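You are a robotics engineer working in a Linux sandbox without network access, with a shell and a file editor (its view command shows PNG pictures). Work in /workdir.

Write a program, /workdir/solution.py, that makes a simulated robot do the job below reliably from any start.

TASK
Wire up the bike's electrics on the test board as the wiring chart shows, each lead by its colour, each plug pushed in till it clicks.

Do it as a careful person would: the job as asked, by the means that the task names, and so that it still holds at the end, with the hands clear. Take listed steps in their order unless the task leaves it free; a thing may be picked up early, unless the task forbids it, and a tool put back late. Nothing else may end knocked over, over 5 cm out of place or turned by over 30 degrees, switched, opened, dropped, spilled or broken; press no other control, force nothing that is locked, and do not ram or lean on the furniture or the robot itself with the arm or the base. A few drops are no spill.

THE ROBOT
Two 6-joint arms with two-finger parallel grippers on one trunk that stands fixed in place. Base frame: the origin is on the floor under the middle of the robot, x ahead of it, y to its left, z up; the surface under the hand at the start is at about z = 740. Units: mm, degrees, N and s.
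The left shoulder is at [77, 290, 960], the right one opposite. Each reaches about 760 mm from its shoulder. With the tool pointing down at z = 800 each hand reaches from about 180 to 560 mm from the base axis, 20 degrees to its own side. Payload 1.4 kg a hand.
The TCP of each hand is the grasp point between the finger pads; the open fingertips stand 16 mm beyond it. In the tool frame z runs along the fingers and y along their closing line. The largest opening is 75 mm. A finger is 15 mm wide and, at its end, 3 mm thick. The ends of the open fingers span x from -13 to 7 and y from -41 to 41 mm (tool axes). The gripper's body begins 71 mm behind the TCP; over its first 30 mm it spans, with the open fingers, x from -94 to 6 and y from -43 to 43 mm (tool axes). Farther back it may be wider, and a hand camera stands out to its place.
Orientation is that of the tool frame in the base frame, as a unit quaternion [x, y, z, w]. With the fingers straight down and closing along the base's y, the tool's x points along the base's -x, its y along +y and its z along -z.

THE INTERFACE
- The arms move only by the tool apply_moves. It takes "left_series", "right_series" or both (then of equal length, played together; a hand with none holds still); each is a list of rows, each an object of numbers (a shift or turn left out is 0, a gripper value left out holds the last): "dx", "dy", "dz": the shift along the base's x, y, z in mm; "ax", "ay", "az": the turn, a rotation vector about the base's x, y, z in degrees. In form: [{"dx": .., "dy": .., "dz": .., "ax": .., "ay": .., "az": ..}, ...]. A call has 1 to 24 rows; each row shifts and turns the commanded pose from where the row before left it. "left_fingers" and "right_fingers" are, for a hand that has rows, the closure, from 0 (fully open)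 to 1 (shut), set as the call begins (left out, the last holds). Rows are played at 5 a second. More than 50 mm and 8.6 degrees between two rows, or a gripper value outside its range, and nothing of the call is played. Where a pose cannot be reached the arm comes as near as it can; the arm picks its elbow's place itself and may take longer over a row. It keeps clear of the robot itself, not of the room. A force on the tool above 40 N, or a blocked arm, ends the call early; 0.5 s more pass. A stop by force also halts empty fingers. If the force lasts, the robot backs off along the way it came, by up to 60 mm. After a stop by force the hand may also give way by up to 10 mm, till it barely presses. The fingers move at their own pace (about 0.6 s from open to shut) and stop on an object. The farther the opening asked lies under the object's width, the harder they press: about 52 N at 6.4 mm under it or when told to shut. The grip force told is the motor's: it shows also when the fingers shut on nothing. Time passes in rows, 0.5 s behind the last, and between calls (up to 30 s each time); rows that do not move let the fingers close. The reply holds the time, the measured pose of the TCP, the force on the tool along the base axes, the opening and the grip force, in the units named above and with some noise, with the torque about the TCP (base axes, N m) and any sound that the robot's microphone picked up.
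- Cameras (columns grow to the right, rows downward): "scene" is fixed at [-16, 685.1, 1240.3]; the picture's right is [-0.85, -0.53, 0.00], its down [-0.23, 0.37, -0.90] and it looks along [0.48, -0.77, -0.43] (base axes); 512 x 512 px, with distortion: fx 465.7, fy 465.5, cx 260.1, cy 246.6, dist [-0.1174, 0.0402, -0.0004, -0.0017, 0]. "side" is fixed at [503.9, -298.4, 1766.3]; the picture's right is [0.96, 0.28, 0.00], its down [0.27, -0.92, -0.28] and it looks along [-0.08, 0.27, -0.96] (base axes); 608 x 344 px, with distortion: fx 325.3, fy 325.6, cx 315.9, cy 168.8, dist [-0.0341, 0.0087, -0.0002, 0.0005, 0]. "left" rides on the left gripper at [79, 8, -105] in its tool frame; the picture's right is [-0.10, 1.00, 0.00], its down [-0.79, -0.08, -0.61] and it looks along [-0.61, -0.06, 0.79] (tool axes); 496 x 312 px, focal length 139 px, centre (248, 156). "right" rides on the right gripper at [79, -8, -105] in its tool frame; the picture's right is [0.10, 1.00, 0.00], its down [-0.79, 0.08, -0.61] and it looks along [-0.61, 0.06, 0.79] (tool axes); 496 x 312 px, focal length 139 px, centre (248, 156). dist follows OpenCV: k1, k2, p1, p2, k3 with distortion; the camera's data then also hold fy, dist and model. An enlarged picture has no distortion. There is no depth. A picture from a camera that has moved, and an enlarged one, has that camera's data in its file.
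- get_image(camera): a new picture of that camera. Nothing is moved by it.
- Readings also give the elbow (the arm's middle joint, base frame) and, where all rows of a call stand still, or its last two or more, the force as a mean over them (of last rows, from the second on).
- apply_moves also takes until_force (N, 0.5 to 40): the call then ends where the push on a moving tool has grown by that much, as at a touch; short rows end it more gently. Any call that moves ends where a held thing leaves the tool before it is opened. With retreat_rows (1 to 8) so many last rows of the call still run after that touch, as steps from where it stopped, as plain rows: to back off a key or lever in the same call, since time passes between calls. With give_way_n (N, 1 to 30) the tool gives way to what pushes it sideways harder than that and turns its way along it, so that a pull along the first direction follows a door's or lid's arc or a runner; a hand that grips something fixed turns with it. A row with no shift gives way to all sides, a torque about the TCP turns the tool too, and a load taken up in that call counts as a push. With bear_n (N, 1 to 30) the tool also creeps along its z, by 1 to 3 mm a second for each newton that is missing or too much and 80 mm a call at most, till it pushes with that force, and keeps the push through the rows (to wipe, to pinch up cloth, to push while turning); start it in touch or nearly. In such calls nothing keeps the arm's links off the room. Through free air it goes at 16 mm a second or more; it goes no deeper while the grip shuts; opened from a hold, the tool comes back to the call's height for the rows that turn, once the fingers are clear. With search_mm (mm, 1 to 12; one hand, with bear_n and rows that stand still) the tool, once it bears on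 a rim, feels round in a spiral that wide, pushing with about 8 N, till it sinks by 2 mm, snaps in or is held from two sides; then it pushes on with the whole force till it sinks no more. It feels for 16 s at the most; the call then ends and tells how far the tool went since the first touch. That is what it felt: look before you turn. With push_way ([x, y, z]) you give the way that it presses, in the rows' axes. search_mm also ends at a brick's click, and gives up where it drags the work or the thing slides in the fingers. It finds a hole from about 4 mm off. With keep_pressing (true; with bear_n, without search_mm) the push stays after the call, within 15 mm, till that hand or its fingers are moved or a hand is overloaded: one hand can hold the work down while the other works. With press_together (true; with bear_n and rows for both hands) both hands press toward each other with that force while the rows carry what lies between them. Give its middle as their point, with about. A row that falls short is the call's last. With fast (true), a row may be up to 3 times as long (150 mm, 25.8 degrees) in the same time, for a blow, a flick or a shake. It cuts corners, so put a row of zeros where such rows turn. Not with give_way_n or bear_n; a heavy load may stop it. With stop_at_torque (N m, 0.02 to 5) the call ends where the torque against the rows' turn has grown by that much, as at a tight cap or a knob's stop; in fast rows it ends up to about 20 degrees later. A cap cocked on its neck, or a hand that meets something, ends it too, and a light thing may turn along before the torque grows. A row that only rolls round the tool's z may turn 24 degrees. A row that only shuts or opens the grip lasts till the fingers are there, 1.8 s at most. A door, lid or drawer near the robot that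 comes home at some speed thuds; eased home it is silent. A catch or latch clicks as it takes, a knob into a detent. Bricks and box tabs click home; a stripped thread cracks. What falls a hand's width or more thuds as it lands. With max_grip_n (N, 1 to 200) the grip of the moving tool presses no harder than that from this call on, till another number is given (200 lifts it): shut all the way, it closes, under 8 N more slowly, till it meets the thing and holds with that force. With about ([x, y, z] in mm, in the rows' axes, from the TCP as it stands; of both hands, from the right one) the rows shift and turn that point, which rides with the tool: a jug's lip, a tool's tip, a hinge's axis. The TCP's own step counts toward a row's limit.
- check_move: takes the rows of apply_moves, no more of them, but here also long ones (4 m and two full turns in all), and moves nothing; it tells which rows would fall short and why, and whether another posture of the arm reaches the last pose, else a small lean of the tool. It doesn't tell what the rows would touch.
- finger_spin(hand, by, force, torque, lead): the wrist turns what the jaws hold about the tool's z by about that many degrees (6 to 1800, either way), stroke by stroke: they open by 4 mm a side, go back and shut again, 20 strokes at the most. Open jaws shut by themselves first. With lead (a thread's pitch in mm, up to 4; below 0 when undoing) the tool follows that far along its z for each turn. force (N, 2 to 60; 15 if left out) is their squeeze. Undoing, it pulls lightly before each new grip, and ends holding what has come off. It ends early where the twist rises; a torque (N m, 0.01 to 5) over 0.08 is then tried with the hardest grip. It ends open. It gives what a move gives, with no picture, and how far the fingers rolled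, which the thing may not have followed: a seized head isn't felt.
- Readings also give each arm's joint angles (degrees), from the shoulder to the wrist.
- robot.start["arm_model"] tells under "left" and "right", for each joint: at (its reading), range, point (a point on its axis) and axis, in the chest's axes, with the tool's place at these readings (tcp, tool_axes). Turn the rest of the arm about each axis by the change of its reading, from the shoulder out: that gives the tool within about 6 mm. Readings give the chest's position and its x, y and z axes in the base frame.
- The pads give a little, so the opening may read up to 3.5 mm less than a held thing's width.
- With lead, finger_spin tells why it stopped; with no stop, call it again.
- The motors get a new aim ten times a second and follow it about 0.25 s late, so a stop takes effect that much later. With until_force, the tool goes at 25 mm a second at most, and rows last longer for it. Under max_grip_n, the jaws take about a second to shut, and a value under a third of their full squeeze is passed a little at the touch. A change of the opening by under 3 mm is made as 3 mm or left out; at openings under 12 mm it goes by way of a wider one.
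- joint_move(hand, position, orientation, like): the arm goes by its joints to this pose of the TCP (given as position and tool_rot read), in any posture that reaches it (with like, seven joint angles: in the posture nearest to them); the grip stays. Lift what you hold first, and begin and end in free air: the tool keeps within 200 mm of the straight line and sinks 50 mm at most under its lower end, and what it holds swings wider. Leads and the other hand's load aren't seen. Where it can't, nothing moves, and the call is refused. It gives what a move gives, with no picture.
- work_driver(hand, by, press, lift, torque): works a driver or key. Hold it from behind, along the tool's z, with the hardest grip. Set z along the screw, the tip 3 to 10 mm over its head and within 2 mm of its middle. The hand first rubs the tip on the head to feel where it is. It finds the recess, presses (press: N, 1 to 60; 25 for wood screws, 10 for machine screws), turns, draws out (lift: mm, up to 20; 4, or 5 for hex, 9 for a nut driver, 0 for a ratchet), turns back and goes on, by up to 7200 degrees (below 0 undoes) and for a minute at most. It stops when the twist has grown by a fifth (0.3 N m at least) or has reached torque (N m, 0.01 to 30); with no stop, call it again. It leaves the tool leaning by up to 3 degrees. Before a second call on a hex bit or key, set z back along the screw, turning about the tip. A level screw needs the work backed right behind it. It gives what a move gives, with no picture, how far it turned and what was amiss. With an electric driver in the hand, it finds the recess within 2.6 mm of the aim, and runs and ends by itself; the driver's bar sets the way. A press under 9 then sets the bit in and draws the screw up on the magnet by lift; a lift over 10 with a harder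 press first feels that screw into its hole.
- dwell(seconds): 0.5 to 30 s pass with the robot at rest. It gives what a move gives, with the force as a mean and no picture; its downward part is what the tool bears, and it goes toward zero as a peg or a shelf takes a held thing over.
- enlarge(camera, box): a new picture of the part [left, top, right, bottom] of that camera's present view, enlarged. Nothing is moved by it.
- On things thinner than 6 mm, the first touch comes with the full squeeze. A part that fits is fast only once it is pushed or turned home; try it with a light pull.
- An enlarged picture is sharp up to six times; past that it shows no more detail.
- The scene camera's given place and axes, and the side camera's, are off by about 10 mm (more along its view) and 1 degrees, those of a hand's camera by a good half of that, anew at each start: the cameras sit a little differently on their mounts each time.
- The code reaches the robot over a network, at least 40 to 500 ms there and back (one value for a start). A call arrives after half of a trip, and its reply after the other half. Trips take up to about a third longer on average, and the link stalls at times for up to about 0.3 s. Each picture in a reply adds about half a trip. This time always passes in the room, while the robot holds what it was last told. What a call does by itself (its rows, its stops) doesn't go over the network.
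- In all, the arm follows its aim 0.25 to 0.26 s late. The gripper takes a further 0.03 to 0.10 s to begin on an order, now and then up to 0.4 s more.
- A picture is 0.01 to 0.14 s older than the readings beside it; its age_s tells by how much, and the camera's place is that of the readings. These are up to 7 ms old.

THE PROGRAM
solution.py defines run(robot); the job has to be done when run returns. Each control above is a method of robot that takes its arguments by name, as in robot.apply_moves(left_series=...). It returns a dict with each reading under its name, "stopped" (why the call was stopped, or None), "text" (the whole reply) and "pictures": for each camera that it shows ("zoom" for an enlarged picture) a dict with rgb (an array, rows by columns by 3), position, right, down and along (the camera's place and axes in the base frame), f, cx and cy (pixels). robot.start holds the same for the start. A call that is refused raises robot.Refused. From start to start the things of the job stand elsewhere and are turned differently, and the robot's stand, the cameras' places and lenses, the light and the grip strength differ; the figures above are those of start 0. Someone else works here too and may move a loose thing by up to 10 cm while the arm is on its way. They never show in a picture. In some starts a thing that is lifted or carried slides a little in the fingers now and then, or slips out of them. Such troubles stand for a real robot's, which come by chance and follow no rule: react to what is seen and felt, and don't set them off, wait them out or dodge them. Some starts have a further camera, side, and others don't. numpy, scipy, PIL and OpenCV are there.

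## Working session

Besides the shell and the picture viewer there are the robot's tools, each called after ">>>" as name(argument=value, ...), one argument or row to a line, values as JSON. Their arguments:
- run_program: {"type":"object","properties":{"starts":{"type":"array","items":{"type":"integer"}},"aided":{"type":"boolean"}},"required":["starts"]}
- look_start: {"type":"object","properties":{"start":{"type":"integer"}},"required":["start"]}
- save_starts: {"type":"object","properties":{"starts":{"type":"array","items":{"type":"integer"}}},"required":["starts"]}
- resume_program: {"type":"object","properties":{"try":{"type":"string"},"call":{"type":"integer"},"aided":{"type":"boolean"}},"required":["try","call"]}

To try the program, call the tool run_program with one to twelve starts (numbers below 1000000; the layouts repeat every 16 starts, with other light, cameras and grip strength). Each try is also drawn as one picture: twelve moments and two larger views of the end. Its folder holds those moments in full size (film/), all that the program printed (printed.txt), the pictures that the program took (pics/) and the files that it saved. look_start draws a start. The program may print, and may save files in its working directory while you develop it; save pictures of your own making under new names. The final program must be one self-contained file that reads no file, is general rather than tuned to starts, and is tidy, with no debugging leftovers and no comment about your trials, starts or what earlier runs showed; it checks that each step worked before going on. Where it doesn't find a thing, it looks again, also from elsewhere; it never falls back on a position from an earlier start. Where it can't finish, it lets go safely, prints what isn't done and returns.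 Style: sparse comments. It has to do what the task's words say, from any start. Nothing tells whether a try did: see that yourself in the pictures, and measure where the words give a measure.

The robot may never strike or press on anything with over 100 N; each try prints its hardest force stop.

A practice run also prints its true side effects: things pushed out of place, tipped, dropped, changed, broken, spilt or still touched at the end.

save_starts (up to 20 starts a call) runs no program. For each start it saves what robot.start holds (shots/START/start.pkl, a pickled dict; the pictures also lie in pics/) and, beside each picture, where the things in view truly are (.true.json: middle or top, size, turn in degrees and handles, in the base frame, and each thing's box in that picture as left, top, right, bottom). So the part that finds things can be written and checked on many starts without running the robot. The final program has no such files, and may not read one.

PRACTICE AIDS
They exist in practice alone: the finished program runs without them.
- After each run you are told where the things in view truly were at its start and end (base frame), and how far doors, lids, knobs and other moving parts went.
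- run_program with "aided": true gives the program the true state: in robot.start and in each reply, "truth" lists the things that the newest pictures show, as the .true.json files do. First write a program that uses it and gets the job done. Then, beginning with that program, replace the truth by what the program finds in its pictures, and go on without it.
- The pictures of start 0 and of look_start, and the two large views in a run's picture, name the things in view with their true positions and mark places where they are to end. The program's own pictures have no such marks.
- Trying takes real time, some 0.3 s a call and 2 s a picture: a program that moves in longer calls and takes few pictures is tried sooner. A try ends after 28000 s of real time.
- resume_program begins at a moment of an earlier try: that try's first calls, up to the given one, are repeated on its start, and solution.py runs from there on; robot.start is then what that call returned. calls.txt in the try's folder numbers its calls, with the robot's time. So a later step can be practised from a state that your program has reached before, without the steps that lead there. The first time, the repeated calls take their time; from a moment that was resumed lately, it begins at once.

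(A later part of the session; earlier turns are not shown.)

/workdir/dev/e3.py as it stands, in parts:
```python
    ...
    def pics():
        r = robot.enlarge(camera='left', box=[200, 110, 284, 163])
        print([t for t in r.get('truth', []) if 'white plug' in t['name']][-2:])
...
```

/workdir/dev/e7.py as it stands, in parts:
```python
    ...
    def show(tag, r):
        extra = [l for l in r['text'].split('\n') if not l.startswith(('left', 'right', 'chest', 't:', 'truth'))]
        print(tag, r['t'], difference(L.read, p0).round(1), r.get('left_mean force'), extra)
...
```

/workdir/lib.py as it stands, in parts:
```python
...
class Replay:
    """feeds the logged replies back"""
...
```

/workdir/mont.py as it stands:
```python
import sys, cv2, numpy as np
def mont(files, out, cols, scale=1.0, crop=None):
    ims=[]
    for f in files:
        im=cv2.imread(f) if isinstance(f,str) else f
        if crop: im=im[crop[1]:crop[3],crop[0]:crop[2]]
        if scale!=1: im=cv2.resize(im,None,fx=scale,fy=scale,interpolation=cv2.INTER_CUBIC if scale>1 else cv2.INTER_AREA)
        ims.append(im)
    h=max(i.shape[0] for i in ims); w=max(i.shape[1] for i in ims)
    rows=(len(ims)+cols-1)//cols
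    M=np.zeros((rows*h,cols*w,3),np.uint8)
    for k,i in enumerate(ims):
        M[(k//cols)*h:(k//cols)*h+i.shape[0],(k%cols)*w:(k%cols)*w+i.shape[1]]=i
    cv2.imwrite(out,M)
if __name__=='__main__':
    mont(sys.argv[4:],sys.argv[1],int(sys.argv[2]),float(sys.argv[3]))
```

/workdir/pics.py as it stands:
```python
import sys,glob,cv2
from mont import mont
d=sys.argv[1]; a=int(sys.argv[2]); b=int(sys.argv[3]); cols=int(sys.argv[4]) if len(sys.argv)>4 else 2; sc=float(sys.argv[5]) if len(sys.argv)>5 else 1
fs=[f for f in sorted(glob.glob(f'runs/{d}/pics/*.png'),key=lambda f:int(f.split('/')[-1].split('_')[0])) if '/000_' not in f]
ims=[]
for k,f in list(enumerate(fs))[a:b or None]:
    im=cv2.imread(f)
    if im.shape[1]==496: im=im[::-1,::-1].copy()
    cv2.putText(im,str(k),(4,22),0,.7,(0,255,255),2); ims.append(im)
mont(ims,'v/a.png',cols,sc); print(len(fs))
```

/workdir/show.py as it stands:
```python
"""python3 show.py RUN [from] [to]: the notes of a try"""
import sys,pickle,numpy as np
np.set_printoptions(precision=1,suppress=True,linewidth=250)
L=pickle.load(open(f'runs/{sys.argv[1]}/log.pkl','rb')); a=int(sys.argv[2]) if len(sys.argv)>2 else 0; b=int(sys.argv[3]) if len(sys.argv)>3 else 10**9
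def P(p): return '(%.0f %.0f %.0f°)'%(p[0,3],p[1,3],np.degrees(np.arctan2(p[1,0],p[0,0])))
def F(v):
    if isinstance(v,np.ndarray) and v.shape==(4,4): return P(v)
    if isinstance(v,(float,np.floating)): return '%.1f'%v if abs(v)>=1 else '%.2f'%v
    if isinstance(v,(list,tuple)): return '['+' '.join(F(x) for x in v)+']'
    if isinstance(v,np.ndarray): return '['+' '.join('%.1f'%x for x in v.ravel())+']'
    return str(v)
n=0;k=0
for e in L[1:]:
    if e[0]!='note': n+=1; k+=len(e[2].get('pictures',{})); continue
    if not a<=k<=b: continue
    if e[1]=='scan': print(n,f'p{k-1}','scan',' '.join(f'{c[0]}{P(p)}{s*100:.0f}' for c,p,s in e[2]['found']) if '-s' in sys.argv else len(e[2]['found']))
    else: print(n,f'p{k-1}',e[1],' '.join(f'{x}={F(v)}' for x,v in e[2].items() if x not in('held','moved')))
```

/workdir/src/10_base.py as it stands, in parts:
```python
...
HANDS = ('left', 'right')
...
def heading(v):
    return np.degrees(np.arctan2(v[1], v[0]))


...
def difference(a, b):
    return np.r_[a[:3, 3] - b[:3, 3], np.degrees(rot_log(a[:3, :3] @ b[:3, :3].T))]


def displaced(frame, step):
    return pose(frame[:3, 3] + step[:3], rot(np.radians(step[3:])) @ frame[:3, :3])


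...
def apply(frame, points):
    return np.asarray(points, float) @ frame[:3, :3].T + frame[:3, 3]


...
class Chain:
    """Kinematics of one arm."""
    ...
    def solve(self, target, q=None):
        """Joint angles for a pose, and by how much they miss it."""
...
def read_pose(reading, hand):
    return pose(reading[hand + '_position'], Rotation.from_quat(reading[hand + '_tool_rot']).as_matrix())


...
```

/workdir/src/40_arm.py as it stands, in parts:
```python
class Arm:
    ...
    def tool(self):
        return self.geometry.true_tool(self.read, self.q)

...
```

```bash
cd /workdir; python3 show.py 016_start6 | cut -c1-230 | head -90
```

```text
32 p18 scan 8
34 p19 scan 12
37 p20 scan 10
39 p21 scan 11
42 p22 scan 11
42 p22 shift colour=green hand=right plug=(377 -82 -4°) spot=(470 -228 1°) grasp=[35.0 False -8.0 0.00 25.0]
44 p23 close colour=green plug=(381 -80 -5°) share=0.95
49 p24 touch colour=green toe=2.6 pitch=0.51 rise=-1.0 share=0.67 off=[4.2 -0.3 2.6] plug=(378 -80 -4°) grasp=[35.0 False -8.0 0.00 25.0]
54 p25 touch colour=green toe=2.7 pitch=0.80 rise=-1.4 share=0.67 off=[-2.1 0.1 2.7] plug=(378 -80 -4°) grasp=[35.0 False -8.0 0.00 25.0]
55 p25 shut opening=11.9
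63 p26 scan 12
65 p27 scan 12
65 p27 shift colour=green hand=right plug=(384 -36 44°) spot=(433 -168 1°) grasp=[35.0 False -8.0 0.00 25.0]
67 p28 close colour=green plug=(388 -36 44°) share=0.90
73 p29 touch colour=green toe=2.8 pitch=-15.0 rise=-3.6 share=0.88 off=[4.8 -2.2 2.8] plug=(387 -39 44°) grasp=[35.0 False -8.0 0.00 25.0]
78 p30 touch colour=green toe=2.5 pitch=-0.62 rise=-0.77 share=0.33 off=[-3.0 0.4 2.5] plug=(387 -39 44°) grasp=[35.0 False -8.0 0.00 25.0]
83 p31 touch colour=green toe=2.4 pitch=-15.0 rise=-2.7 share=1.0 off=[1.9 0.4 2.4] plug=(386 -40 50°) grasp=[35.0 False -8.0 0.00 25.0]
84 p31 trouble colour=green text=stopped in row 1 (right hand): the force on the tool passed its limit at 40 N (the readings are from after the stop); the commanded pose is now the measured one
89 p32 scan 12
91 p33 scan 12
91 p33 shift colour=green hand=right plug=(386 -30 55°) spot=(433 -168 1°) grasp=[35.0 False -8.0 5.5 22.0]
93 p34 close colour=green plug=(388 -27 56°) share=0.86
98 p35 touch colour=green toe=5.4 pitch=8.7 rise=-1.1 share=0.59 off=[2.8 -1.3 -0.1] plug=(388 -29 57°) grasp=[35.0 False -8.0 5.5 22.0]
99 p35 shut opening=11.9
107 p36 scan 12
107 p36 shift colour=green hand=right plug=(457 -224 6°) spot=(477 -269 1°) grasp=[35.0 False -8.0 5.5 22.0]
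109 p37 close colour=green plug=(460 -224 6°) share=0.97
115 p38 touch colour=green toe=5.0 pitch=0.37 rise=-4.9 share=0.81 off=[-0.7 0.3 -0.5] plug=(459 -223 6°) grasp=[35.0 False -8.0 5.5 22.0]
116 p38 shut opening=11.5
125 p39 scan 4
125 p39 seat colour=orange hand=left plug=(431 264 -23°) socket=3
127 p40 close colour=orange plug=(433 265 -21°) share=1.0
133 p41 touch colour=orange toe=0.48 pitch=4.8 rise=-0.15 share=0.94 off=[7.5 1.5 0.4] plug=(430 268 -23°) grasp=[35.0 False -8.0 0.00 25.0]
138 p42 touch colour=orange toe=0.38 pitch=-0.09 rise=0.04 share=0.23 off=[0.5 -0.5 0.4] plug=(430 268 -23°) grasp=[35.0 False -8.0 0.00 25.0]
139 p42 shut opening=11.9
144 p43 sight socket=3 holes=[2 3 4 5] shift=[-0.0 -0.5 0.1]
153 p43 trouble colour=orange text=row 1 steps farther than a row can; nothing moved
158 p44 scan 8
158 p44 seat colour=white hand=left plug=(469 52 28°) socket=4
160 p45 close colour=white plug=(468 52 30°) share=0.99
166 p46 touch colour=white toe=0.50 pitch=-7.7 rise=1.0 share=0.85 off=[-3.6 2.9 0.5] plug=(470 55 30°) grasp=[35.0 False -8.0 0.00 25.0]
171 p47 touch colour=white toe=0.94 pitch=1.2 rise=0.27 share=0.98 off=[5.8 0.1 0.9] plug=(468 52 29°) grasp=[35.0 False -8.0 0.00 25.0]
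176 p48 touch colour=white toe=0.83 pitch=1.1 rise=0.35 share=0.94 off=[-0.0 3.0 0.8] plug=(468 52 29°) grasp=[35.0 False -8.0 0.00 25.0]
177 p48 shut opening=11.9
182 p49 sight socket=4 holes=[2 3 4 5 6] shift=[0.1 0.2 0.0]
191 p49 trouble colour=white text=row 1 steps farther than a row can; nothing moved
197 p50 scan 10
199 p51 scan 12
201 p52 scan 9
204 p53 scan 6
204 p53 shift colour=white hand=left plug=(495 23 -29°) spot=(471 85 1°) grasp=[35.0 False -8.0 5.5 22.0]
206 p54 close colour=white plug=(496 17 -26°) share=1.0
211 p55 touch colour=white toe=3.8 pitch=3.1 rise=-3.2 share=1.0 off=[2.3 3.2 -1.7] plug=(494 21 -26°) grasp=[35.0 False -8.0 5.5 22.0]
212 p55 shut opening=11.9
221 p56 scan 4
221 p56 shift colour=orange hand=left plug=(481 285 18°) spot=(468 217 1°) grasp=[35.0 False -8.0 5.5 22.0]
223 p57 close colour=orange plug=(483 285 18°) share=0.98
229 p58 touch colour=orange toe=12.5 pitch=-5.3 rise=-11.9 share=0.08 off=[2.9 2.6 6.9] plug=(483 285 18°) grasp=[35.0 False -8.0 5.5 22.0]
234 p59 touch colour=orange toe=11.5 pitch=0.59 rise=-11.7 share=0.00 off=[2.9 1.5 6.0] plug=(483 285 18°) grasp=[35.0 False -8.0 5.5 22.0]
239 p60 touch colour=orange toe=11.0 pitch=0.43 rise=-11.3 share=0.00 off=[2.4 1.4 5.4] plug=(483 285 18°) grasp=[35.0 False -8.0 5.5 22.0]
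240 p60 shut opening=0.00
242 p60 trouble colour=orange text=the fingers did not close on the orange plug alone
244 p61 scan 4
244 p61 seat colour=orange hand=left plug=(485 274 14°) socket=3
246 p62 close colour=orange plug=(486 276 15°) share=0.98
252 p63 touch colour=orange toe=11.6 pitch=1.7 rise=-11.8 share=1.0 off=[9.3 4.7 11.4] plug=(484 276 15°) grasp=[35.0 False -8.0 0.00 25.0]
257 p64 touch colour=orange toe=9.0 pitch=0.53 rise=-11.1 share=1.0 off=[11.5 4.9 8.9] plug=(482 277 15°) grasp=[35.0 False -8.0 0.00 25.0]
262 p65 touch colour=orange toe=6.5 pitch=-0.32 rise=-10.6 share=1.0 off=[12.4 5.1 6.3] plug=(479 277 15°) grasp=[35.0 False -8.0 0.00 25.0]
263 p65 shut opening=0.00
265 p65 trouble colour=orange text=the fingers did not close on the orange plug alone
267 p66 scan 4
267 p66 shift colour=orange hand=left plug=(487 275 13°) spot=(468 205 1°) grasp=[35.0 False -8.0 5.5 22.0]
269 p67 close colour=orange plug=(489 276 14°) share=0.98
275 p68 touch colour=orange toe=10.2 pitch=1.9 rise=-9.8 share=1.0 off=[3.3 2.5 4.6] plug=(488 279 13°) grasp=[35.0 False -8.0 5.5 22.0]
279 p69 touch colour=orange toe=6.5 pitch=0.17 rise=-5.8 share=1.0 off=[-1.1 -0.2 1.0] plug=(488 279 13°) grasp=[35.0 False -8.0 5.5 22.0]
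280 p69 shut opening=11.5
289 p70 scan 5
289 p70 seat colour=white hand=left plug=(482 103 -28°) socket=4
291 p71 close colour=white plug=(484 101 -28°) share=1.0
296 p72 touch colour=white toe=-0.73 pitch=0.53 rise=0.62 share=0.27 off=[1.6 0.1 -0.7] plug=(484 101 -28°) grasp=[35.0 False -8.0 0.00 25.0]
297 p72 shut opening=11.9
302 p73 sight socket=4 holes=[2 3 4 5 6] shift=[0.1 0.4 0.1]
311 p73 trouble colour=white text=row 1 steps farther than a row can; nothing moved
317 p74 scan 10
317 p74 seat colour=red hand=right plug=(481 -187 4°) socket=8
319 p75 close colour=red plug=(481 -190 3°) share=1.0
325 p76 touch colour=red toe=-1.2 pitch=-0.11 rise=-0.77 share=0.59 off=[-0.6 -0.7 -1.2] plug=(483 -190 3°) grasp=[35.0 False -8.0 0.00 25.0]
326 p76 shut opening=11.9
331 p77 sight socket=8 holes=[6 7 9] shift=[-0.1 0.0 -0.6]
340 p77 trouble colour=red text=row 1 steps farther than a row can; nothing movedException ignored on flushing sys.stdout:
BrokenPipeError: [Errno 32] Broken pipe
```

View /workdir/runs/016_start6/film.png

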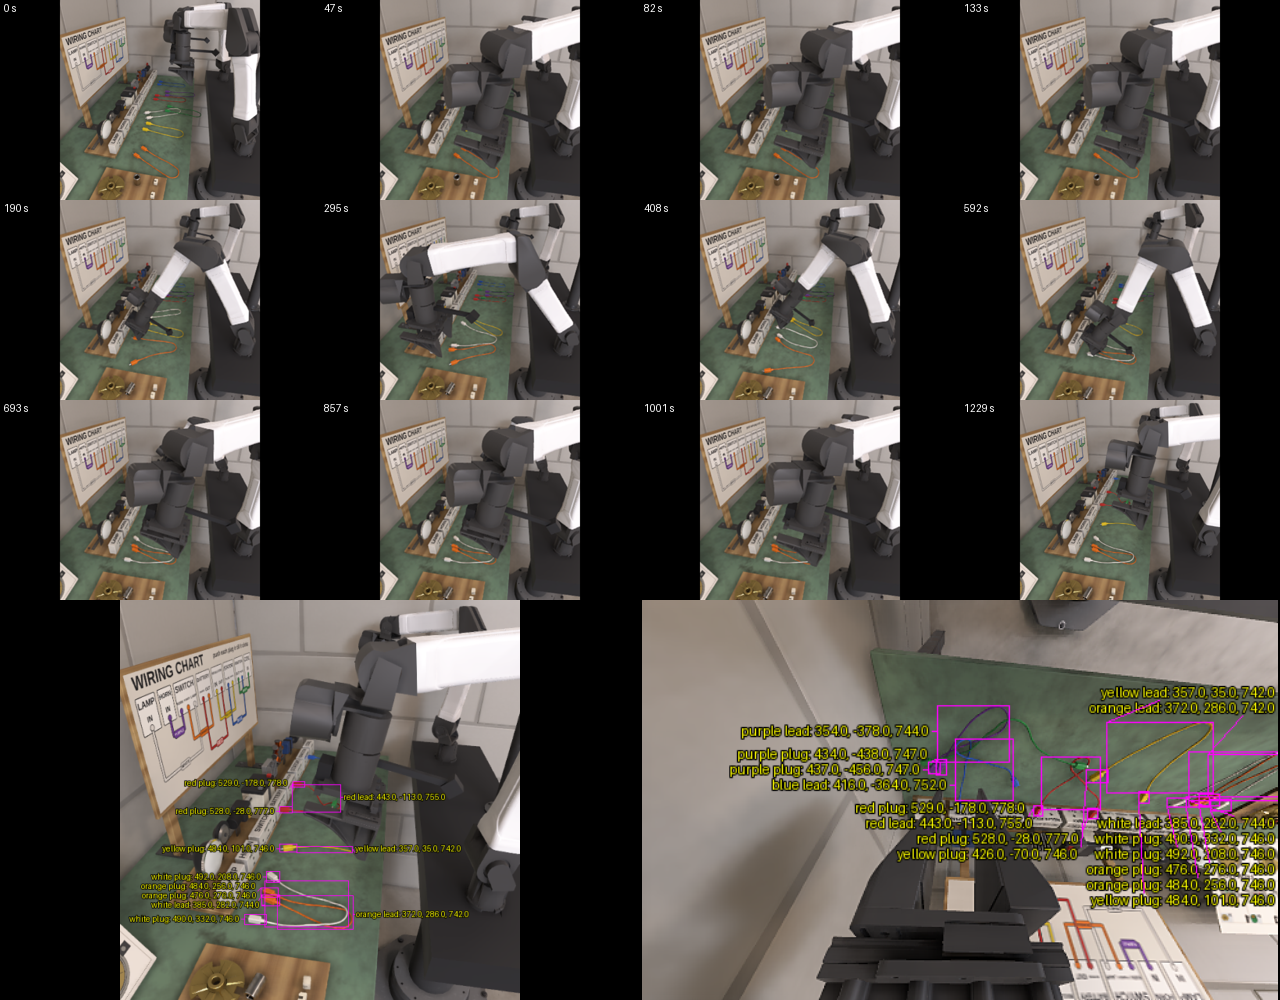

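```bash
cd /workdir
python3 pics.py 016_start6 23 50 7 0.44 >/dev/null; python3 - <<'EOF'
from mont import mont
import glob
f=sorted(glob.glob('runs/016_start6/film/*'))
mont(f[2:5],'v/b.png',3,1,crop=(0,250,400,512))
EOF
sed -n 126,160p runs/016_start6/calls.txt | cut -c1-60 | awk 'NR%4==1'
```

```text
126 149.4 s apply_moves
130 153.3 s apply_moves
134 157.9 s apply_moves
138 161.6 s enlarge
142 172.0 s apply_moves
146 178.8 s apply_moves
150 182.7 s apply_moves
154 191.6 s apply_moves
158 201.0 s apply_moves
```

View /workdir/v/a.png

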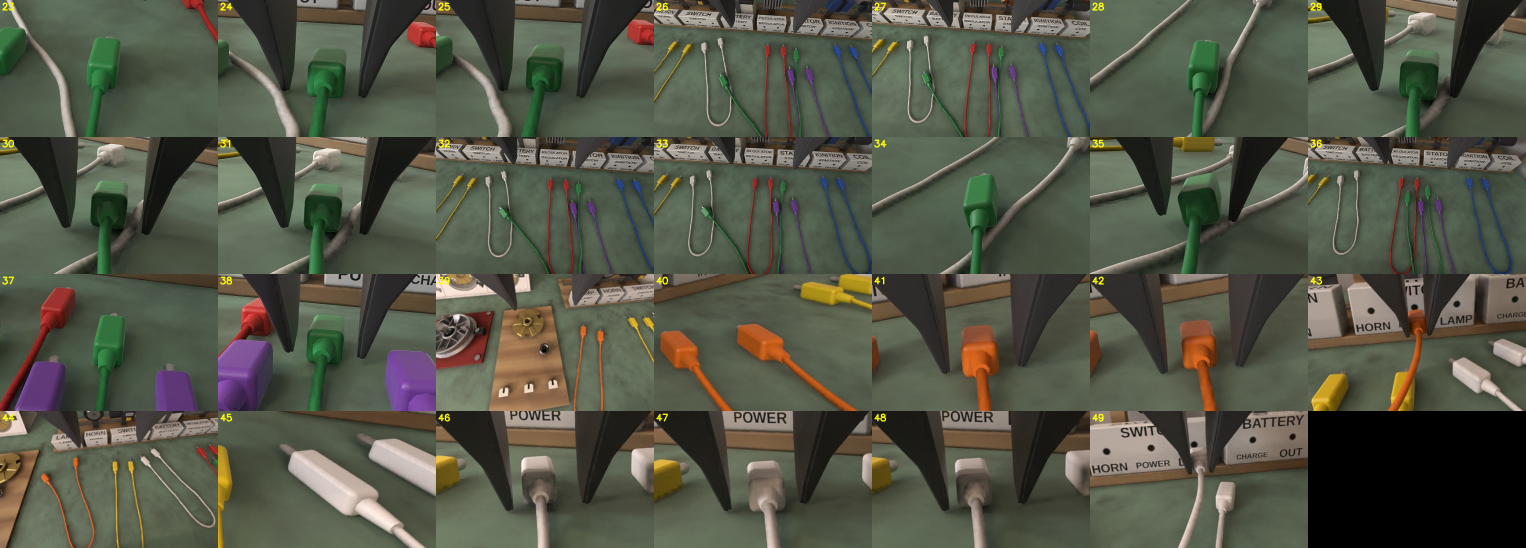

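View /workdir/v/b.png

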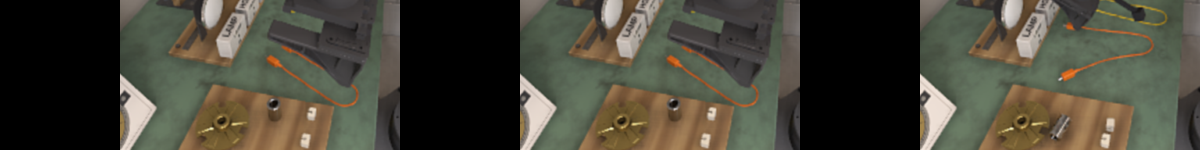

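```bash
cd /workdir && cat > aims.py <<'EOF'
"""python3 aims.py RUN a b: commanded vs measured"""
import sys
from lib import *
np.set_printoptions(precision=1)
R=Replay('runs/'+sys.argv[1]); aim={h:read_pose(R.start,h) for h in HANDS}
a,b=int(sys.argv[2]),int(sys.argv[3])
for n,(nm,kw,r) in enumerate(R.calls[:b],1):
    if 'refused' in r: continue
    for h in HANDS:
        if h+'_series' not in kw: continue
        for row in kw[h+'_series']: aim[h]=displaced(aim[h],np.array([row[k] for k in('dx','dy','dz','ax','ay','az')]))
        rd=read_pose(r,h)
        ex=[l[:150] for l in r['text'].split('\n') if not l.startswith(('left','right','chest','t:','truth'))]
        if n>=a: print(n,h[0],len(kw[h+'_series']),rd[:3,3],'yaw %.0f'%(heading(rd[:3,1])-90),'aim-read',difference(aim[h],rd),'F',np.array(r[h+'_force']).round(0),r[h+'_grip_width'],np.array(r[h+'_joint angles']).round(0) if '-q' in sys.argv else '',' '.join(ex))
        if r.get('stopped'): aim[h]=rd
EOF
python3 aims.py 016_start6 123 153 -q | cut -c1-260; python3 aims.py 016_start6 78 84 | cut -c1-200
```

```text
123 r 10 [ 261.5 -398.6  993.6] yaw -4 aim-read [ 4.3 -0.5  3.6 -0.5 -1.4  0.1] F [-0.  1. -2.] 24.8 [-24.  -6.   0. 107.  74.  87. -20.] stops so far: 1, the hardest at 40 N
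124 l 6 [437.9 423.2 949.4] yaw -3 aim-read [  -5.  -136.2    2.7   -0.3    0.6   -0. ] F [-9. -2. -4.] 74.9 [-16.  36.   0.  64.  77.  89. -19.] stops so far: 1, the hardest at 40 N
126 l 9 [428.1 399.9 805.5] yaw -25 aim-read [  -5.8 -134.8   -0.4   -0.2    0.6   -0.4] F [1. 1. 1.] 25.2 [-22.  21.   0. 128.   2.  65. -41.] stops so far: 1, the hardest at 40 N
128 l 3 [432.9 400.6 782.7] yaw -24 aim-read [  -9.2 -135.5   -4.5   -0.5    1.7    0.2] F [-0.  1.  2.] 25.2 [-22.  25.   0. 130.  -6.  65. -39.] stops so far: 1, the hardest at 40 N
129 l 5 [416.2 264.7 770.1] yaw -23 aim-read [  -1.6 -135.     3.6    0.2   -0.2    0.1] F [ 2.  1. -1.] 25.2 [  2.  22.   0. 139. -16.  78. -18.] stops so far: 1, the hardest at 40 N
130 l 2 [421.7 265.1 776.3] yaw -23 aim-read [   0.4 -135.     5.6    0.    -0.7   -0.3] F [-0.  0. -1.] 25.2 [  3.  22.   0. 139. -16.  79. -18.] stops so far: 1, the hardest at 40 N
131 l 2 [425.4 265.6 778.9] yaw -23 aim-read [  -1.3 -135.4    4.9   -0.1   -0.4   -0.3] F [-0.  0. -1.] 25.2 [  3.  21.   0. 138. -16.  79. -18.] stops so far: 1, the hardest at 40 N
132 l 9 [427.1 264.2 760.8] yaw -24 aim-read [  -4.5 -134.5   -1.6   -0.3    0.6   -0.2] F [-2.  0.  5.] 24.8 [  3.  26.   0. 139. -22.  79. -18.] stops so far: 1, the hardest at 40 N
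134 l 3 [421.7 268.  761.3] yaw -25 aim-read [  -5.2 -133.6    3.3    0.1    0.3   -0.5] F [ 2. -1. -2.] 25.2 [  2.  25.   0. 139. -20.  77. -20.] stops so far: 1, the hardest at 40 N
135 l 2 [420.2 268.3 766.5] yaw -25 aim-read [  -4.5 -133.     3.     0.1    0.2   -0.3] F [ 2. -1. -2.] 25.2 [  2.  24.   0. 139. -18.  78. -20.] stops so far: 1, the hardest at 40 N
136 l 2 [420.8 269.1 766.3] yaw -25 aim-read [  -4.3 -133.2    2.8   -0.1    0.1   -0.2] F [ 1. -1. -1.] 25.2 [  2.  24.   0. 139. -19.  78. -20.] stops so far: 1, the hardest at 40 N
137 l 6 [421.7 269.1 760.6] yaw -25 aim-read [  -4.9 -133.5   -3.5   -0.2    0.4    0.1] F [-2.  0.  7.] 25.2 [  2.  25.   0. 140. -21.  78. -20.] stops so far: 1, the hardest at 40 N
139 l 4 [424.  267.5 760.5] yaw -25 aim-read [  -7.2 -131.9   -3.4    0.4    0.9    0.1] F [-2. -0.  4.] 11.9 [  2.  25.   0. 140. -22.  77. -20.] stops so far: 1, the hardest at 40 N
140 l 10 [417.9 404.2 786.7] yaw -25 aim-read [  -3.2 -132.6    2.9   -0.2    0.    -0.1] F [-3. -4.  2.] 11.9 [-24.  23.   0. 131.  -3.  63. -43.] stops so far: 1, the hardest at 40 N
141 l 21 [445.8 207.1 816.2] yaw -2 aim-read [  -3.1 -134.8    0.6   -0.3   -0.     0.2] F [-1.  1.  1.] 11.9 [ 16.  20.   0. 125.   1.  98.  12.] stops so far: 1, the hardest at 40 N
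142 l 4 [474.3 207.1 789.5] yaw -1 aim-read [  -1.2 -134.4    2.7   -0.3   -0.1    0.1] F [-2.  1.  2.] 11.9 [ 14.  29.   0. 120.  -2.  97.  11.] stops so far: 1, the hardest at 40 N
143 l 5 [476.1  72.6 795.4] yaw -1 aim-read [  -2.1 -134.2   -0.6   -0.2    0.2   -0. ] F [-6.  5.  1.] 11.9 [ 32.  37.   0. 103.   9. 107.  26.] stops so far: 1, the hardest at 40 N
145 l 15 [493.5 205.5 790. ] yaw -1 aim-read [  -2.2 -134.     3.    -0.4   -0.1   -0.2] F [ 4. -2. -1.] 11.9 [ 14.  32.   0. 114.  -0.  97.  10.] stops so far: 1, the hardest at 40 N
146 l 5 [493.9  71.5 794.5] yaw -2 aim-read [  -3.8 -134.1    1.5   -0.2    0.1   -0.2] F [-2.  2.  1.] 11.9 [ 31.  40.   0.  98.  10. 106.  25.] stops so far: 1, the hardest at 40 N
147 l 2 [493.9  71.  794.4] yaw -2 aim-read [  -5.3 -133.6    0.2    0.2    0.4   -0.1] F [ 0. -0.  1.] 11.9 [ 31.  40.   0.  98.  10. 106.  25.] stops so far: 1, the hardest at 40 N
148 l 2 [493.1  71.8 791.9] yaw -1 aim-read [  -2.5 -133.9    1.3    0.1    0.1   -0.2] F [-2.  2. -0.] 11.9 [ 31.  41.   0.  97.  11. 106.  25.] stops so far: 1, the hardest at 40 N
149 l 2 [498.3  70.3 793.9] yaw -1 aim-read [  -1.9 -132.7    0.6    0.1    0.2   -0.4] F [-3.  1. -0.] 11.9 [ 31.  41.   0.  96.  11. 106.  25.] stops so far: 1, the hardest at 40 N
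150 l 2 [500.6  72.1 792.1] yaw -1 aim-read [  -0.6 -133.2    1.6   -0.1    0.2   -0.4] F [-2.  1.  0.] 11.9 [ 31.  42.   0.  96.  11. 106.  25.] stops so far: 1, the hardest at 40 N
151 l 2 [501.1  72.6 792.3] yaw -2 aim-read [   3.3 -134.2    2.5   -0.6   -0.6    0.1] F [-4.  1. -0.] 11.9 [ 30.  42.   0.  94.  13. 105.  24.] stops so far: 1, the hardest at 40 N
152 l 8 [504.4  75.2 793.1] yaw -1 aim-read [  58.6 -122.3   34.8   -2.5  -12.3    5.4] F [-14.  -1.   1.] 11.9 [ 30.  43.   0.  92.  16. 105.  24.] stops so far: 1, the hardest at 40 N
79 r 2 [375.4 -62.  750.4] yaw 40 aim-read [ 1.3 -2.4 -7.4 -0.1 -0.3 -0.3] F [-3. -2.  8.] 25.2  
80 r 2 [375.3 -61.5 750.5] yaw 40 aim-read [ 3.4 -0.8 -4.3  0.1 -0.7 -0.3] F [-2. -1.  7.] 25.2  
81 r 2 [378.  -59.9 752. ] yaw 40 aim-read [ 2.7 -0.9 -2.7  0.1 -0.4 -0.2] F [-2. -2.  2.] 25.2  
82 r 5 [378.6 -60.1 749.9] yaw 40 aim-read [  1.6  -0.6 -11.   -0.2  -0.3  -0.3] F [-6. -5. 11.] 25.2  
84 r 4 [380.4 -55.2 751.1] yaw 40 aim-read [ -0.2  -5.5 -12.2  -1.    0.6  -0.6] F [0. 0. 0.] 11.9  stops so far: 1, the hardest at 40 N stopped in row 1 (right hand): the force on the tool passed its
```

```bash
cd /workdir && python3 - <<'EOF'
from lib import *
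np.set_printoptions(precision=0)
for run in ('016_start6','016_start1','016_start2','016_start4'):
    R=Replay('runs/'+run); aim={h:read_pose(R.start,h) for h in HANDS}; off={h:np.zeros(3) for h in HANDS}; cnt=0
    for n,(nm,kw,r) in enumerate(R.calls,1):
        if 'refused' in r or nm!='apply_moves': continue
        for h in HANDS:
            for row in kw.get(h+'_series',[]): aim[h]=displaced(aim[h],np.array([row[k] for k in('dx','dy','dz','ax','ay','az')]))
            rd=read_pose(r,h); d=difference(aim[h],rd)
            ex=[l[:230] for l in r['text'].split('\n') if not l.startswith(('left','right','chest','t:','truth','stops so'))]
            if (np.linalg.norm(d[:3]-off[h])>25 and np.linalg.norm(d[3:])<6 or ex and h+'_series' in kw and 'snap' not in ex[0]) and cnt<7:
                cnt+=1; print(run,n,h,list(kw)[:1],rd[:3,3],d,ex)
            if np.linalg.norm(d[3:])<6: off[h]=d[:3]
            if r.get('stopped') and h+'_series' in kw: aim[h]=rd; off[h]=np.zeros(3)
EOF
```

```text
016_start6 38 left ['left_series'] [428.  62. 955.] [  -5. -134.    0.    0.    1.    0.] []
016_start6 84 right ['right_series'] [380. -55. 751.] [ -0.  -6. -12.  -1.   1.  -1.] ['stopped in row 1 (right hand): the force on the tool passed its limit at 40 N (the readings are from after the stop); the commanded pose is now the measured one']
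016_start6 242 left ['left_series'] [468. 405. 818.] [  -5. -132.    3.   -0.   -0.   -1.] []
016_start6 265 left ['left_series'] [473. 402. 813.] [  -5. -131.    4.    0.    0.   -0.] []
016_start6 419 right ['right_series'] [ 262. -463.  973.] [ 4. 63. 26. -0.  5.  0.] []
016_start6 452 right ['right_series'] [ 420. -217.  760.] [-21.  27. -22. -11.  11.  -3.] ['stopped in row 6 (right hand): the force on the tool passed its limit at 44 N (the readings are from after the stop); the commanded pose is now the measured one']
016_start6 457 right ['right_series'] [ 422. -126.  946.] [  7. 164.   3.   1.  -0.  -0.] []
016_start1 158 right ['right_series'] [503. -28. 791.] [ 1. -2. -1. -1.  0. -0.] []
016_start1 172 right ['right_series'] [484. -44. 773.] [ 2. -2.  3. -0. -0. -0.] []
016_start1 254 right ['right_series'] [ 442. -454.  804.] [ 4. -5.  5. -1.  1. -1.] ['heard: pop, pop']
016_start1 360 left ['left_series'] [425.  51. 753.] [-18.  23.  18.  -2.   8.   0.] ['stopped in row 3 (left hand): the force on the tool passed its limit at 40 N (the readings are from after the stop); the commanded pose is now the measured one']
016_start1 386 left ['left_series'] [424.  80. 947.] [   5. -123.    4.    0.    1.   -0.] []
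016_start1 499 right ['right_series'] [433. -61. 934.] [ -8. 111.  21.  -1.   1.  -0.] []
016_start1 509 right ['right_series'] [ 347. -290.  752.] [ 10. 124.  20.   0.   1. -11.] ['stopped in row 4 (right hand): the force on the tool passed its limit at 40 N (the readings are from after the stop); the commanded pose is now the measured one']
016_start2 372 left ['left_series'] [428. -86. 798.] [-9.  9. 44. -0. -0. -3.] []
016_start2 384 right ['right_series'] [ 368. -380. 1034.] [-91.  29. -33.  -7.   1. -11.] ['the right forearm leant on something, up to 41 N', 'hardest press of base, trunk or arm so far: 33 N', 'stopped in row 6 (right hand): the arm was blocked (forearm on something outside); the commanded pose is now the measured one']
016_start2 385 right ['right_series'] [ 370. -243.  994.] [  5. 149. -41.  -2.   5.  -5.] ['the right forearm leant on something, up to 5 N', 'hardest press of base, trunk or arm so far: 33 N']
016_start2 387 right ['right_series'] [ 364. -239.  990.] [-72. 205. -77.  -2.   5.  -4.] ['hardest press of base, trunk or arm so far: 33 N']
016_start2 389 right ['right_series'] [ 364. -239.  990.] [ 53.  86. -86.  -3.   5.  -5.] ['hardest press of base, trunk or arm so far: 33 N']
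016_start2 391 right ['right_series'] [ 262. -385. 1058.] [ 15.  34. -57.  -2.   2.  -6.] ['the right forearm leant on something, up to 35 N', 'hardest press of base, trunk or arm so far: 33 N', 'stopped in row 7 (right hand): the arm was blocked; the commanded pose is now the measured one']
016_start2 392 right ['right_series'] [ 308. -229. 1015.] [ 63. 228. -62.  -1.   7.  -3.] ['hardest press of base, trunk or arm so far: 33 N']
016_start4 420 right ['right_series'] [ 495. -309.  823.] [-127. -141. -125.   -6.   26.  -27.] ['stopped in row 2 (right hand): the force on the tool passed its limit at 44 N (the readings are from after the stop); the commanded pose is now the measured one']
016_start4 534 right ['right_series'] [ 456. -120.  796.] [-33. -24.  -6.  32. -23. -52.] ['stopped in row 19 (right hand): the force on the tool passed its limit at 40 N (the readings are from after the stop); the commanded pose is now the measured one']
```

```bash
cd /workdir && python3 - <<'EOF'
from lib import *
np.set_printoptions(precision=0)
def show(run,n):
    R=Replay('runs/'+run); nm,kw,r=R.calls[n-1]; print(run,n,{k:len(v) if isinstance(v,list) else v for k,v in kw.items()},R.calls[n-2][2].get('t'),r['t'])
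    print('   ',[l[:250] for l in r['text'].split('\n') if not any(k in l[:22] for k in('_position','tool_rot','_force','torque','grip_w','chest','truth','t: '))], [k for k in r if not k.startswith(('left_','right_'))])
    return R
R=show('016_start6',38); show('016_start6',419); show('016_start6',457);show('016_start1',499); show('016_start2',384);  show('016_start4',420)
C=Chain(R.start,'left')
for y in (62,0,-72): print(y,[ (np.degrees(q),round(m)) for q,m in [C.solve(tool([428,y,950],0,0))]])
EOF
```

```text
016_start6 38 {'left_series': 6, 'left_fingers': 0.0} None 38.2
    ['left_joint angles: [30.4, 48.2, 0.0, 41.4, 86.6, 90.3, 26.9]', 'left_elbow: [247.0, 189.9, 1135.9]', 'left hand out of reach, approached as far as the arm can: row 2 (row 2: joint 4 at its end (1 is at the shoulder); short by 19.0 mm and 0.0 degrees)', 'right_joint angles: [-23.9, -6.5, 0.0, 105.9, 73.2, 87.1, -19.7]', 'right_elbow: [50.9, -295.9, 1222.0]', "left joints allow a turn about the tool's z of: [10.0, -90.0]"] ['stopped', 'text', 't', 'left hand out of reach, approached as far as the arm can', "left joints allow a turn about the tool's z of", 'chest position', 'chest axes', 'truth', 'pictures']
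016_start6 419 {'right_series': 13} None 566.0
    ['left_joint angles: [-36.2, 0.0, 0.0, 99.0, 70.1, 82.5, -38.3]', 'left_elbow: [76.1, 312.0, 1223.9]', 'right_joint angles: [-38.6, -3.8, 0.0, 108.9, 65.2, 82.0, -34.2]', 'right_elbow: [61.8, -302.1, 1223.2]', "right joints allow a turn about the tool's z of: [160.0, -80.0]", 'stops so far: 1, the hardest at 40 N'] ['stopped', 'text', 't', "right joints allow a turn about the tool's z of", 'chest position', 'chest axes', 'stops so far', 'truth', 'pictures']
016_start6 457 {'right_series': 8, 'right_fingers': 0.0} None 626.5
    ['left_joint angles: [-35.9, -0.5, 0.0, 99.6, 70.4, 82.9, -38.0]', 'left_elbow: [74.1, 309.8, 1224.0]', 'right_joint angles: [23.2, 44.4, 0.0, 51.4, 87.5, 90.9, 26.9]', 'right_elbow: [248.1, -219.0, 1148.9]', 'right hand out of reach, approached as far as the arm can: row 4 (row 4: joint 4 at its end (1 is at the shoulder); short by 40.0 mm and 0.0 degrees)', "right joints allow a turn about the tool's z of: [90.0, -10.0]", 'stops so far: 2, the hardest at 44 N'] ['stopped', 'text', 't', 'right hand out of reach, approached as far as the arm can', "right joints allow a turn about the tool's z of", 'chest position', 'chest axes', 'stops so far', 'truth', 'pictures']
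016_start1 499 {'right_series': 12, 'right_fingers': 0.0} None 850.4
    ['left_joint angles: [-37.2, -2.1, 0.0, 102.1, 72.6, 84.4, -36.4]', 'left_elbow: [68.1, 306.2, 1224.1]', 'right_joint angles: [29.6, 52.6, 0.0, 38.5, 87.9, 89.9, 31.4]', 'right_elbow: [260.1, -185.8, 1120.1]', 'right hand out of reach, approached as far as the arm can: row 9 (row 9: joint 4 at its end (1 is at the shoulder); short by 40.0 mm and 0.0 degrees)', "right joints allow a turn about the tool's z of: [80.0, 0.0]", 'stops so far: 1, the hardest at 40 N'] ['stopped', 'text', 't', 'right hand out of reach, approached as far as the arm can', "right joints allow a turn about the tool's z of", 'chest position', 'chest axes', 'stops so far', 'truth', 'pictures']
016_start2 384 {'right_series': 8} None 533.1
    ['left_joint angles: [54.1, 80.7, 0.0, 16.9, 78.8, 128.6, 72.5]', 'left_elbow: [225.0, 73.0, 1003.2]', 'right_joint angles: [-17.0, 11.3, 0.0, 78.7, 80.4, 78.4, -27.3]', 'right_elbow: [129.0, -321.1, 1219.0]', "right joints allow a turn about the tool's z of: [150.0, -90.0]", 'the right forearm leant on something, up to 41 N', 'hardest press of base, trunk or arm so far: 33 N', 'stops so far: 1', 'stopped in row 6 (right hand): the arm was blocked (forearm on something outside); the commanded pose is now the measured one'] ['stopped', 'text', 't', "right joints allow a turn about the tool's z of", 'the right forearm leant on something, up to 41 N', 'chest position', 'chest axes', 'hardest press of base, trunk or arm so far', 'stops so far', 'stopped in row 6 (right hand)', 'truth', 'pictures']
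016_start4 420 {'right_series': 3} 672.8 673.9
    ['left_joint angles: [-9.4, -11.7, 0.0, 108.7, 69.8, 88.1, -10.2]', 'left_elbow: [27.1, 293.9, 1219.1]', 'right_joint angles: [-6.1, 22.8, 0.0, 128.7, -18.2, 76.5, -2.3]', 'right_elbow: [181.9, -313.1, 1203.0]', "right joints allow a turn about the tool's z of: [120.0, -120.0]", 'stops so far: 1, the hardest at 44 N', 'stopped in row 2 (right hand): the force on the tool passed its limit at 44 N (the readings are from after the stop); the commanded pose is now the measured one'] ['stopped', 'text', 't', "right joints allow a turn about the tool's z of", 'chest position', 'chest axes', 'stops so far', 'stopped in row 2 (right hand)', 'truth', 'pictures']
62 [(array([30., 55., 30., 88., 90., 30.]), 39)]
0 [(array([36., 67.,  8., 88., 90., 36.]), 36)]
-72 [(array([42., 68.,  8., 88., 90., 42.]), 53)]
```

```bash
cd /workdir
for s in 1 2 4 6; do python3 show.py 016_start$s | grep -E " try |row 1 steps" | sed 's/stopped=None//; s/trouble.*row 1 steps.*/REFUSED/; s/socket=//; s/trace=//' | cut -c1-200 | sed "s/^/$s: /"; done | awk '{ $3=""; print }' | sed -E 's/\[\[[^]]*\] \[[^]]*\] /[/' | head -60
```

```text
1: 62  try 12 aim=[0 0 0] [[-1.3 0.1 -0.1] [1.2 0.7 -0.8] [7.3 1.5 0.6] [10.2 -0.2 -0.2]] clicked=True
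1: 88  try 9 aim=[0 0 0] [[-0.9 0.3 -0.3] [-0.2 0.7 -0.4] [5.7 -0.4 1.0] [8.6 -0.1 -0.2]] clicked=True
1: 114  try 8 aim=[0 0 0] [[-1.4 -0.5 -0.4] [2.7 -0.0 -0.5] [7.6 -0.5 1.3] [11.4 1.3 0.3]] clicked=True
1: 140  try 5 aim=[0 0 0] [[-7.6 -0.3 -3.5] [-7.1 0.0 -5.2] [-4.3 -0.8 -4.6] [-8.7 0.4 -7.4]] clicked=False
1: 149  try 5 aim=[0 2 0] [[-5.9 2.0 2.6] [-4.8 2.2 2.3] [-0.5 0.9 3.4] [-4.0 2.6 3.7]] clicked=False
1: 158  try 5 aim=[0 -2 0] [[-4.9 1.2 1.9] [-4.5 1.1 1.7] [-1.2 -0.2 2.7] [-4.1 1.8 3.5]] clicked=False
1: 167  try 5 aim=[2 0 0] [[-5.2 1.5 2.4] [-4.7 1.2 2.3] [-1.3 -0.0 3.8] [-3.6 1.5 4.2]] clicked=False
1: 176  try 5 aim=[-2 0 0] [[-7.1 -8.9 -4.9] [-7.0 -8.2 -4.7] [-4.1 -8.9 -3.9] [-7.1 -9.8 -6.5]] clicked=False
1: 205  try 5 aim=[0 0 0] [[-1.7 -0.4 -0.5] [0.5 0.1 -0.3] [6.9 -1.1 1.1] [8.1 2.4 -0.1]] clicked=True
1: 234  try 11 aim=[0 0 0] [[-1.0 0.7 -0.5] [1.7 0.0 1.4] [8.0 0.9 0.8] [11.1 -1.0 -0.5]] clicked=True
1: 266  try 13 aim=[0 0 0] [[-2.7 -0.1 -0.0] [2.0 0.5 -0.0] [9.2 0.2 0.3] [12.2 -3.0 -0.8]] clicked=True
1: 293  try 3 aim=[0 0 0] [[-2.0 0.1 -1.4] [1.1 0.3 -0.6] [7.6 1.0 1.2] [9.3 -1.7 0.3]] clicked=True
1: 318  try 6 aim=[0 0 0] [[-1.1 1.0 -1.0] [0.5 -0.3 -0.0] [8.0 0.7 1.5] [8.7 -2.3 1.1]] clicked=True
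1: 453  try 7 aim=[0 0 0] [[-2.5 1.4 -0.2] [-2.3 1.2 -0.2] [3.8 0.2 0.9] [1.4 2.7 -0.9]] clicked=False
1: 462  try 7 aim=[0 2 0] [[-3.3 0.6 -0.4] [-2.0 0.3 -0.4] [3.5 -0.1 1.1] [4.8 2.6 -0.7]] clicked=True
1: 490  try 10 aim=[0 0 0] [[-2.4 -0.2 -0.1] [1.6 0.1 -0.6] [7.8 -0.5 -0.8] [10.7 0.8 -2.1]] clicked=True
2: 63  REFUSED
2: 104  REFUSED
2: 155  try 4 aim=[0 0 0] [[-1.7 -0.3 -0.5] [-0.2 0.9 -0.2] [6.5 1.0 0.5] [8.6 -0.7 0.3]] clicked=True
2: 180  REFUSED
2: 231  REFUSED
2: 283  REFUSED
2: 341  try 8 aim=[0 0 0] [[-2.5 0.3 -0.7] [0.4 -0.8 0.7] [7.3 -3.1 1.8] [9.9 -1.9 0.2]] clicked=True
2: 369  REFUSED
2: 462  try 7 aim=[0 0 0] [[-0.5 0.2 1.2] [1.4 -0.8 -1.1] [9.4 0.8 0.0] [10.5 -1.9 1.2]] clicked=True
2: 507  REFUSED
2: 560  try 10 aim=[0 0 0] [[-2.1 0.9 0.3] [-1.3 1.4 0.2] [4.6 -0.6 2.0] [7.2 0.6 1.2]] clicked=True
2: 702  REFUSED
4: 61  try 12 aim=[0 0 0] [[-2.6 -0.7 -1.1] [-0.8 0.4 -0.6] [5.6 1.6 1.5] [8.0 0.4 0.8]] clicked=True
4: 87  REFUSED
4: 135  REFUSED
4: 180  REFUSED
4: 226  try 4 aim=[0 0 0] [[-0.3 0.0 1.5] [0.5 -1.3 -1.6] [7.0 -2.4 0.9] [8.0 1.8 0.8]] clicked=True
4: 261  REFUSED
4: 317  try 0 aim=[0 0 0] [[-2.0 -0.0 0.4] [-0.9 0.6 -2.9] [1.6 2.2 -1.8] [2.7 -1.5 -0.9]] clicked=False
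4: 325  try 0 aim=[0 2 0] [[-3.1 -1.3 0.4] [0.1 0.9 0.7] [5.3 1.7 1.2] [7.5 -1.9 0.3]] clicked=True
4: 353  REFUSED
4: 410  REFUSED
4: 470  try 3 aim=[0 0 0] [[-1.3 -0.6 1.6] [2.6 -0.0 0.1] [10.5 3.3 0.8] [11.8 -2.0 -0.4]] clicked=True
4: 533  REFUSED
6: 153  REFUSED
6: 191  REFUSED
6: 311  REFUSED
6: 340  REFUSED
6: 386  REFUSED
6: 512  try 12 aim=[0 0 0] [[-2.0 0.2 -0.2] [-0.8 0.7 -0.6] [5.5 1.1 1.0] [7.5 -1.4 0.8]] clicked=True
6: 583  REFUSED
6: 628  REFUSED
6: 719  try 8 aim=[0 0 0] [[-1.9 1.3 -0.4] [1.9 -1.3 -0.8] [8.0 -2.0 1.6] [11.3 -1.5 0.4]] clicked=True
6: 771  try 5 aim=[0 0 0] [[-1.3 0.5 -0.6] [-0.2 -0.9 -0.6] [3.1 -1.7 0.1] [8.5 0.8 3.1]] clicked=True
6: 901  REFUSED
```

```bash
cd /workdir && python3 - <<'EOF'
from lib import *
np.set_printoptions(precision=1)
for s in (1,2,4,6):
    R=Replay(f'runs/016_start{s}'); C=R.calls; out=[]
    for n,(nm,kw,r) in enumerate(C):
        for h in HANDS:
            if len(kw.get(h+'_series',[]))==19 and 'refused' not in r and len(C[n-1][1].get(h+'_series',[]))==8 and len(kw)==1:
                a,b,c=(read_pose(C[k][2],h) for k in (n-2,n-1,n))
                p=[-23.4,0,28]
                d=lambda u:(apply(u,p)-apply(a,p))[0]
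                F=np.array(C[n-1][2].get(h+'_mean force',C[n-1][2][h+'_force']))
                out.append(f"{h[0]}{n+1} y{a[1,3]:.0f} {d(b):.1f} {d(c):.1f} F{-F[0]:.0f} {'SNAP' if r.get('heard') else '--'}")
    print(s,' | '.join(out))
EOF
```

```text
1 r62 y-386 6.1 9.1 F14 SNAP | r88 y-240 5.8 8.9 F9 SNAP | r114 y-179 4.9 8.9 F8 SNAP | r140 y-29 2.9 -1.6 F18 -- | r149 y-27 4.2 0.7 F16 -- | r158 y-28 3.3 0.4 F14 -- | r167 y-28 3.4 1.1 F15 -- | r176 y-37 3.0 -0.1 F17 -- | r205 y-29 6.4 7.7 F14 SNAP | r234 y-344 6.3 9.5 F10 SNAP | r266 y-459 7.3 10.5 F9 SNAP | l293 y82 6.5 8.2 F11 SNAP | l318 y-64 7.4 8.3 F5 SNAP | l422 y227 -11.3 -13.7 F-1 -- | r453 y-136 6.1 3.7 F14 -- | r462 y-136 5.5 6.9 F15 SNAP | r490 y-283 6.3 9.3 F14 SNAP
2 r62 y-288 6.8 5.9 F10 -- | r103 y-246 7.8 7.0 F12 -- | l155 y140 6.8 8.9 F13 SNAP | l179 y375 4.9 5.0 F12 -- | l230 y376 7.0 3.3 F18 -- | l282 y374 7.9 5.4 F15 -- | r341 y-74 6.9 9.5 F12 SNAP | l462 y-28 7.9 9.0 F7 SNAP | r506 y-181 6.7 5.7 F14 -- | r560 y-180 6.0 8.6 F14 SNAP
4 r61 y-440 6.4 8.8 F13 SNAP | r86 y-290 5.7 5.7 F11 -- | r134 y-291 5.8 5.6 F11 -- | r179 y-290 6.4 4.5 F14 -- | r226 y-13 6.5 7.5 F14 SNAP | l260 y225 5.6 6.1 F11 -- | l317 y226 2.6 3.7 F18 -- | l325 y227 5.4 7.5 F13 SNAP | l470 y18 8.1 9.4 F11 SNAP
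6 r339 y-180 5.9 4.5 F13 -- | r385 y-386 5.4 4.4 F12 -- | r512 y-386 6.1 8.4 F14 SNAP | r582 y-242 5.4 3.7 F11 -- | r627 y-344 6.3 3.7 F15 -- | r719 y-181 6.0 9.4 F10 SNAP | r771 y-32 3.1 8.7 F13 SNAP | r900 y-241 9.2 8.5 F10 --
```

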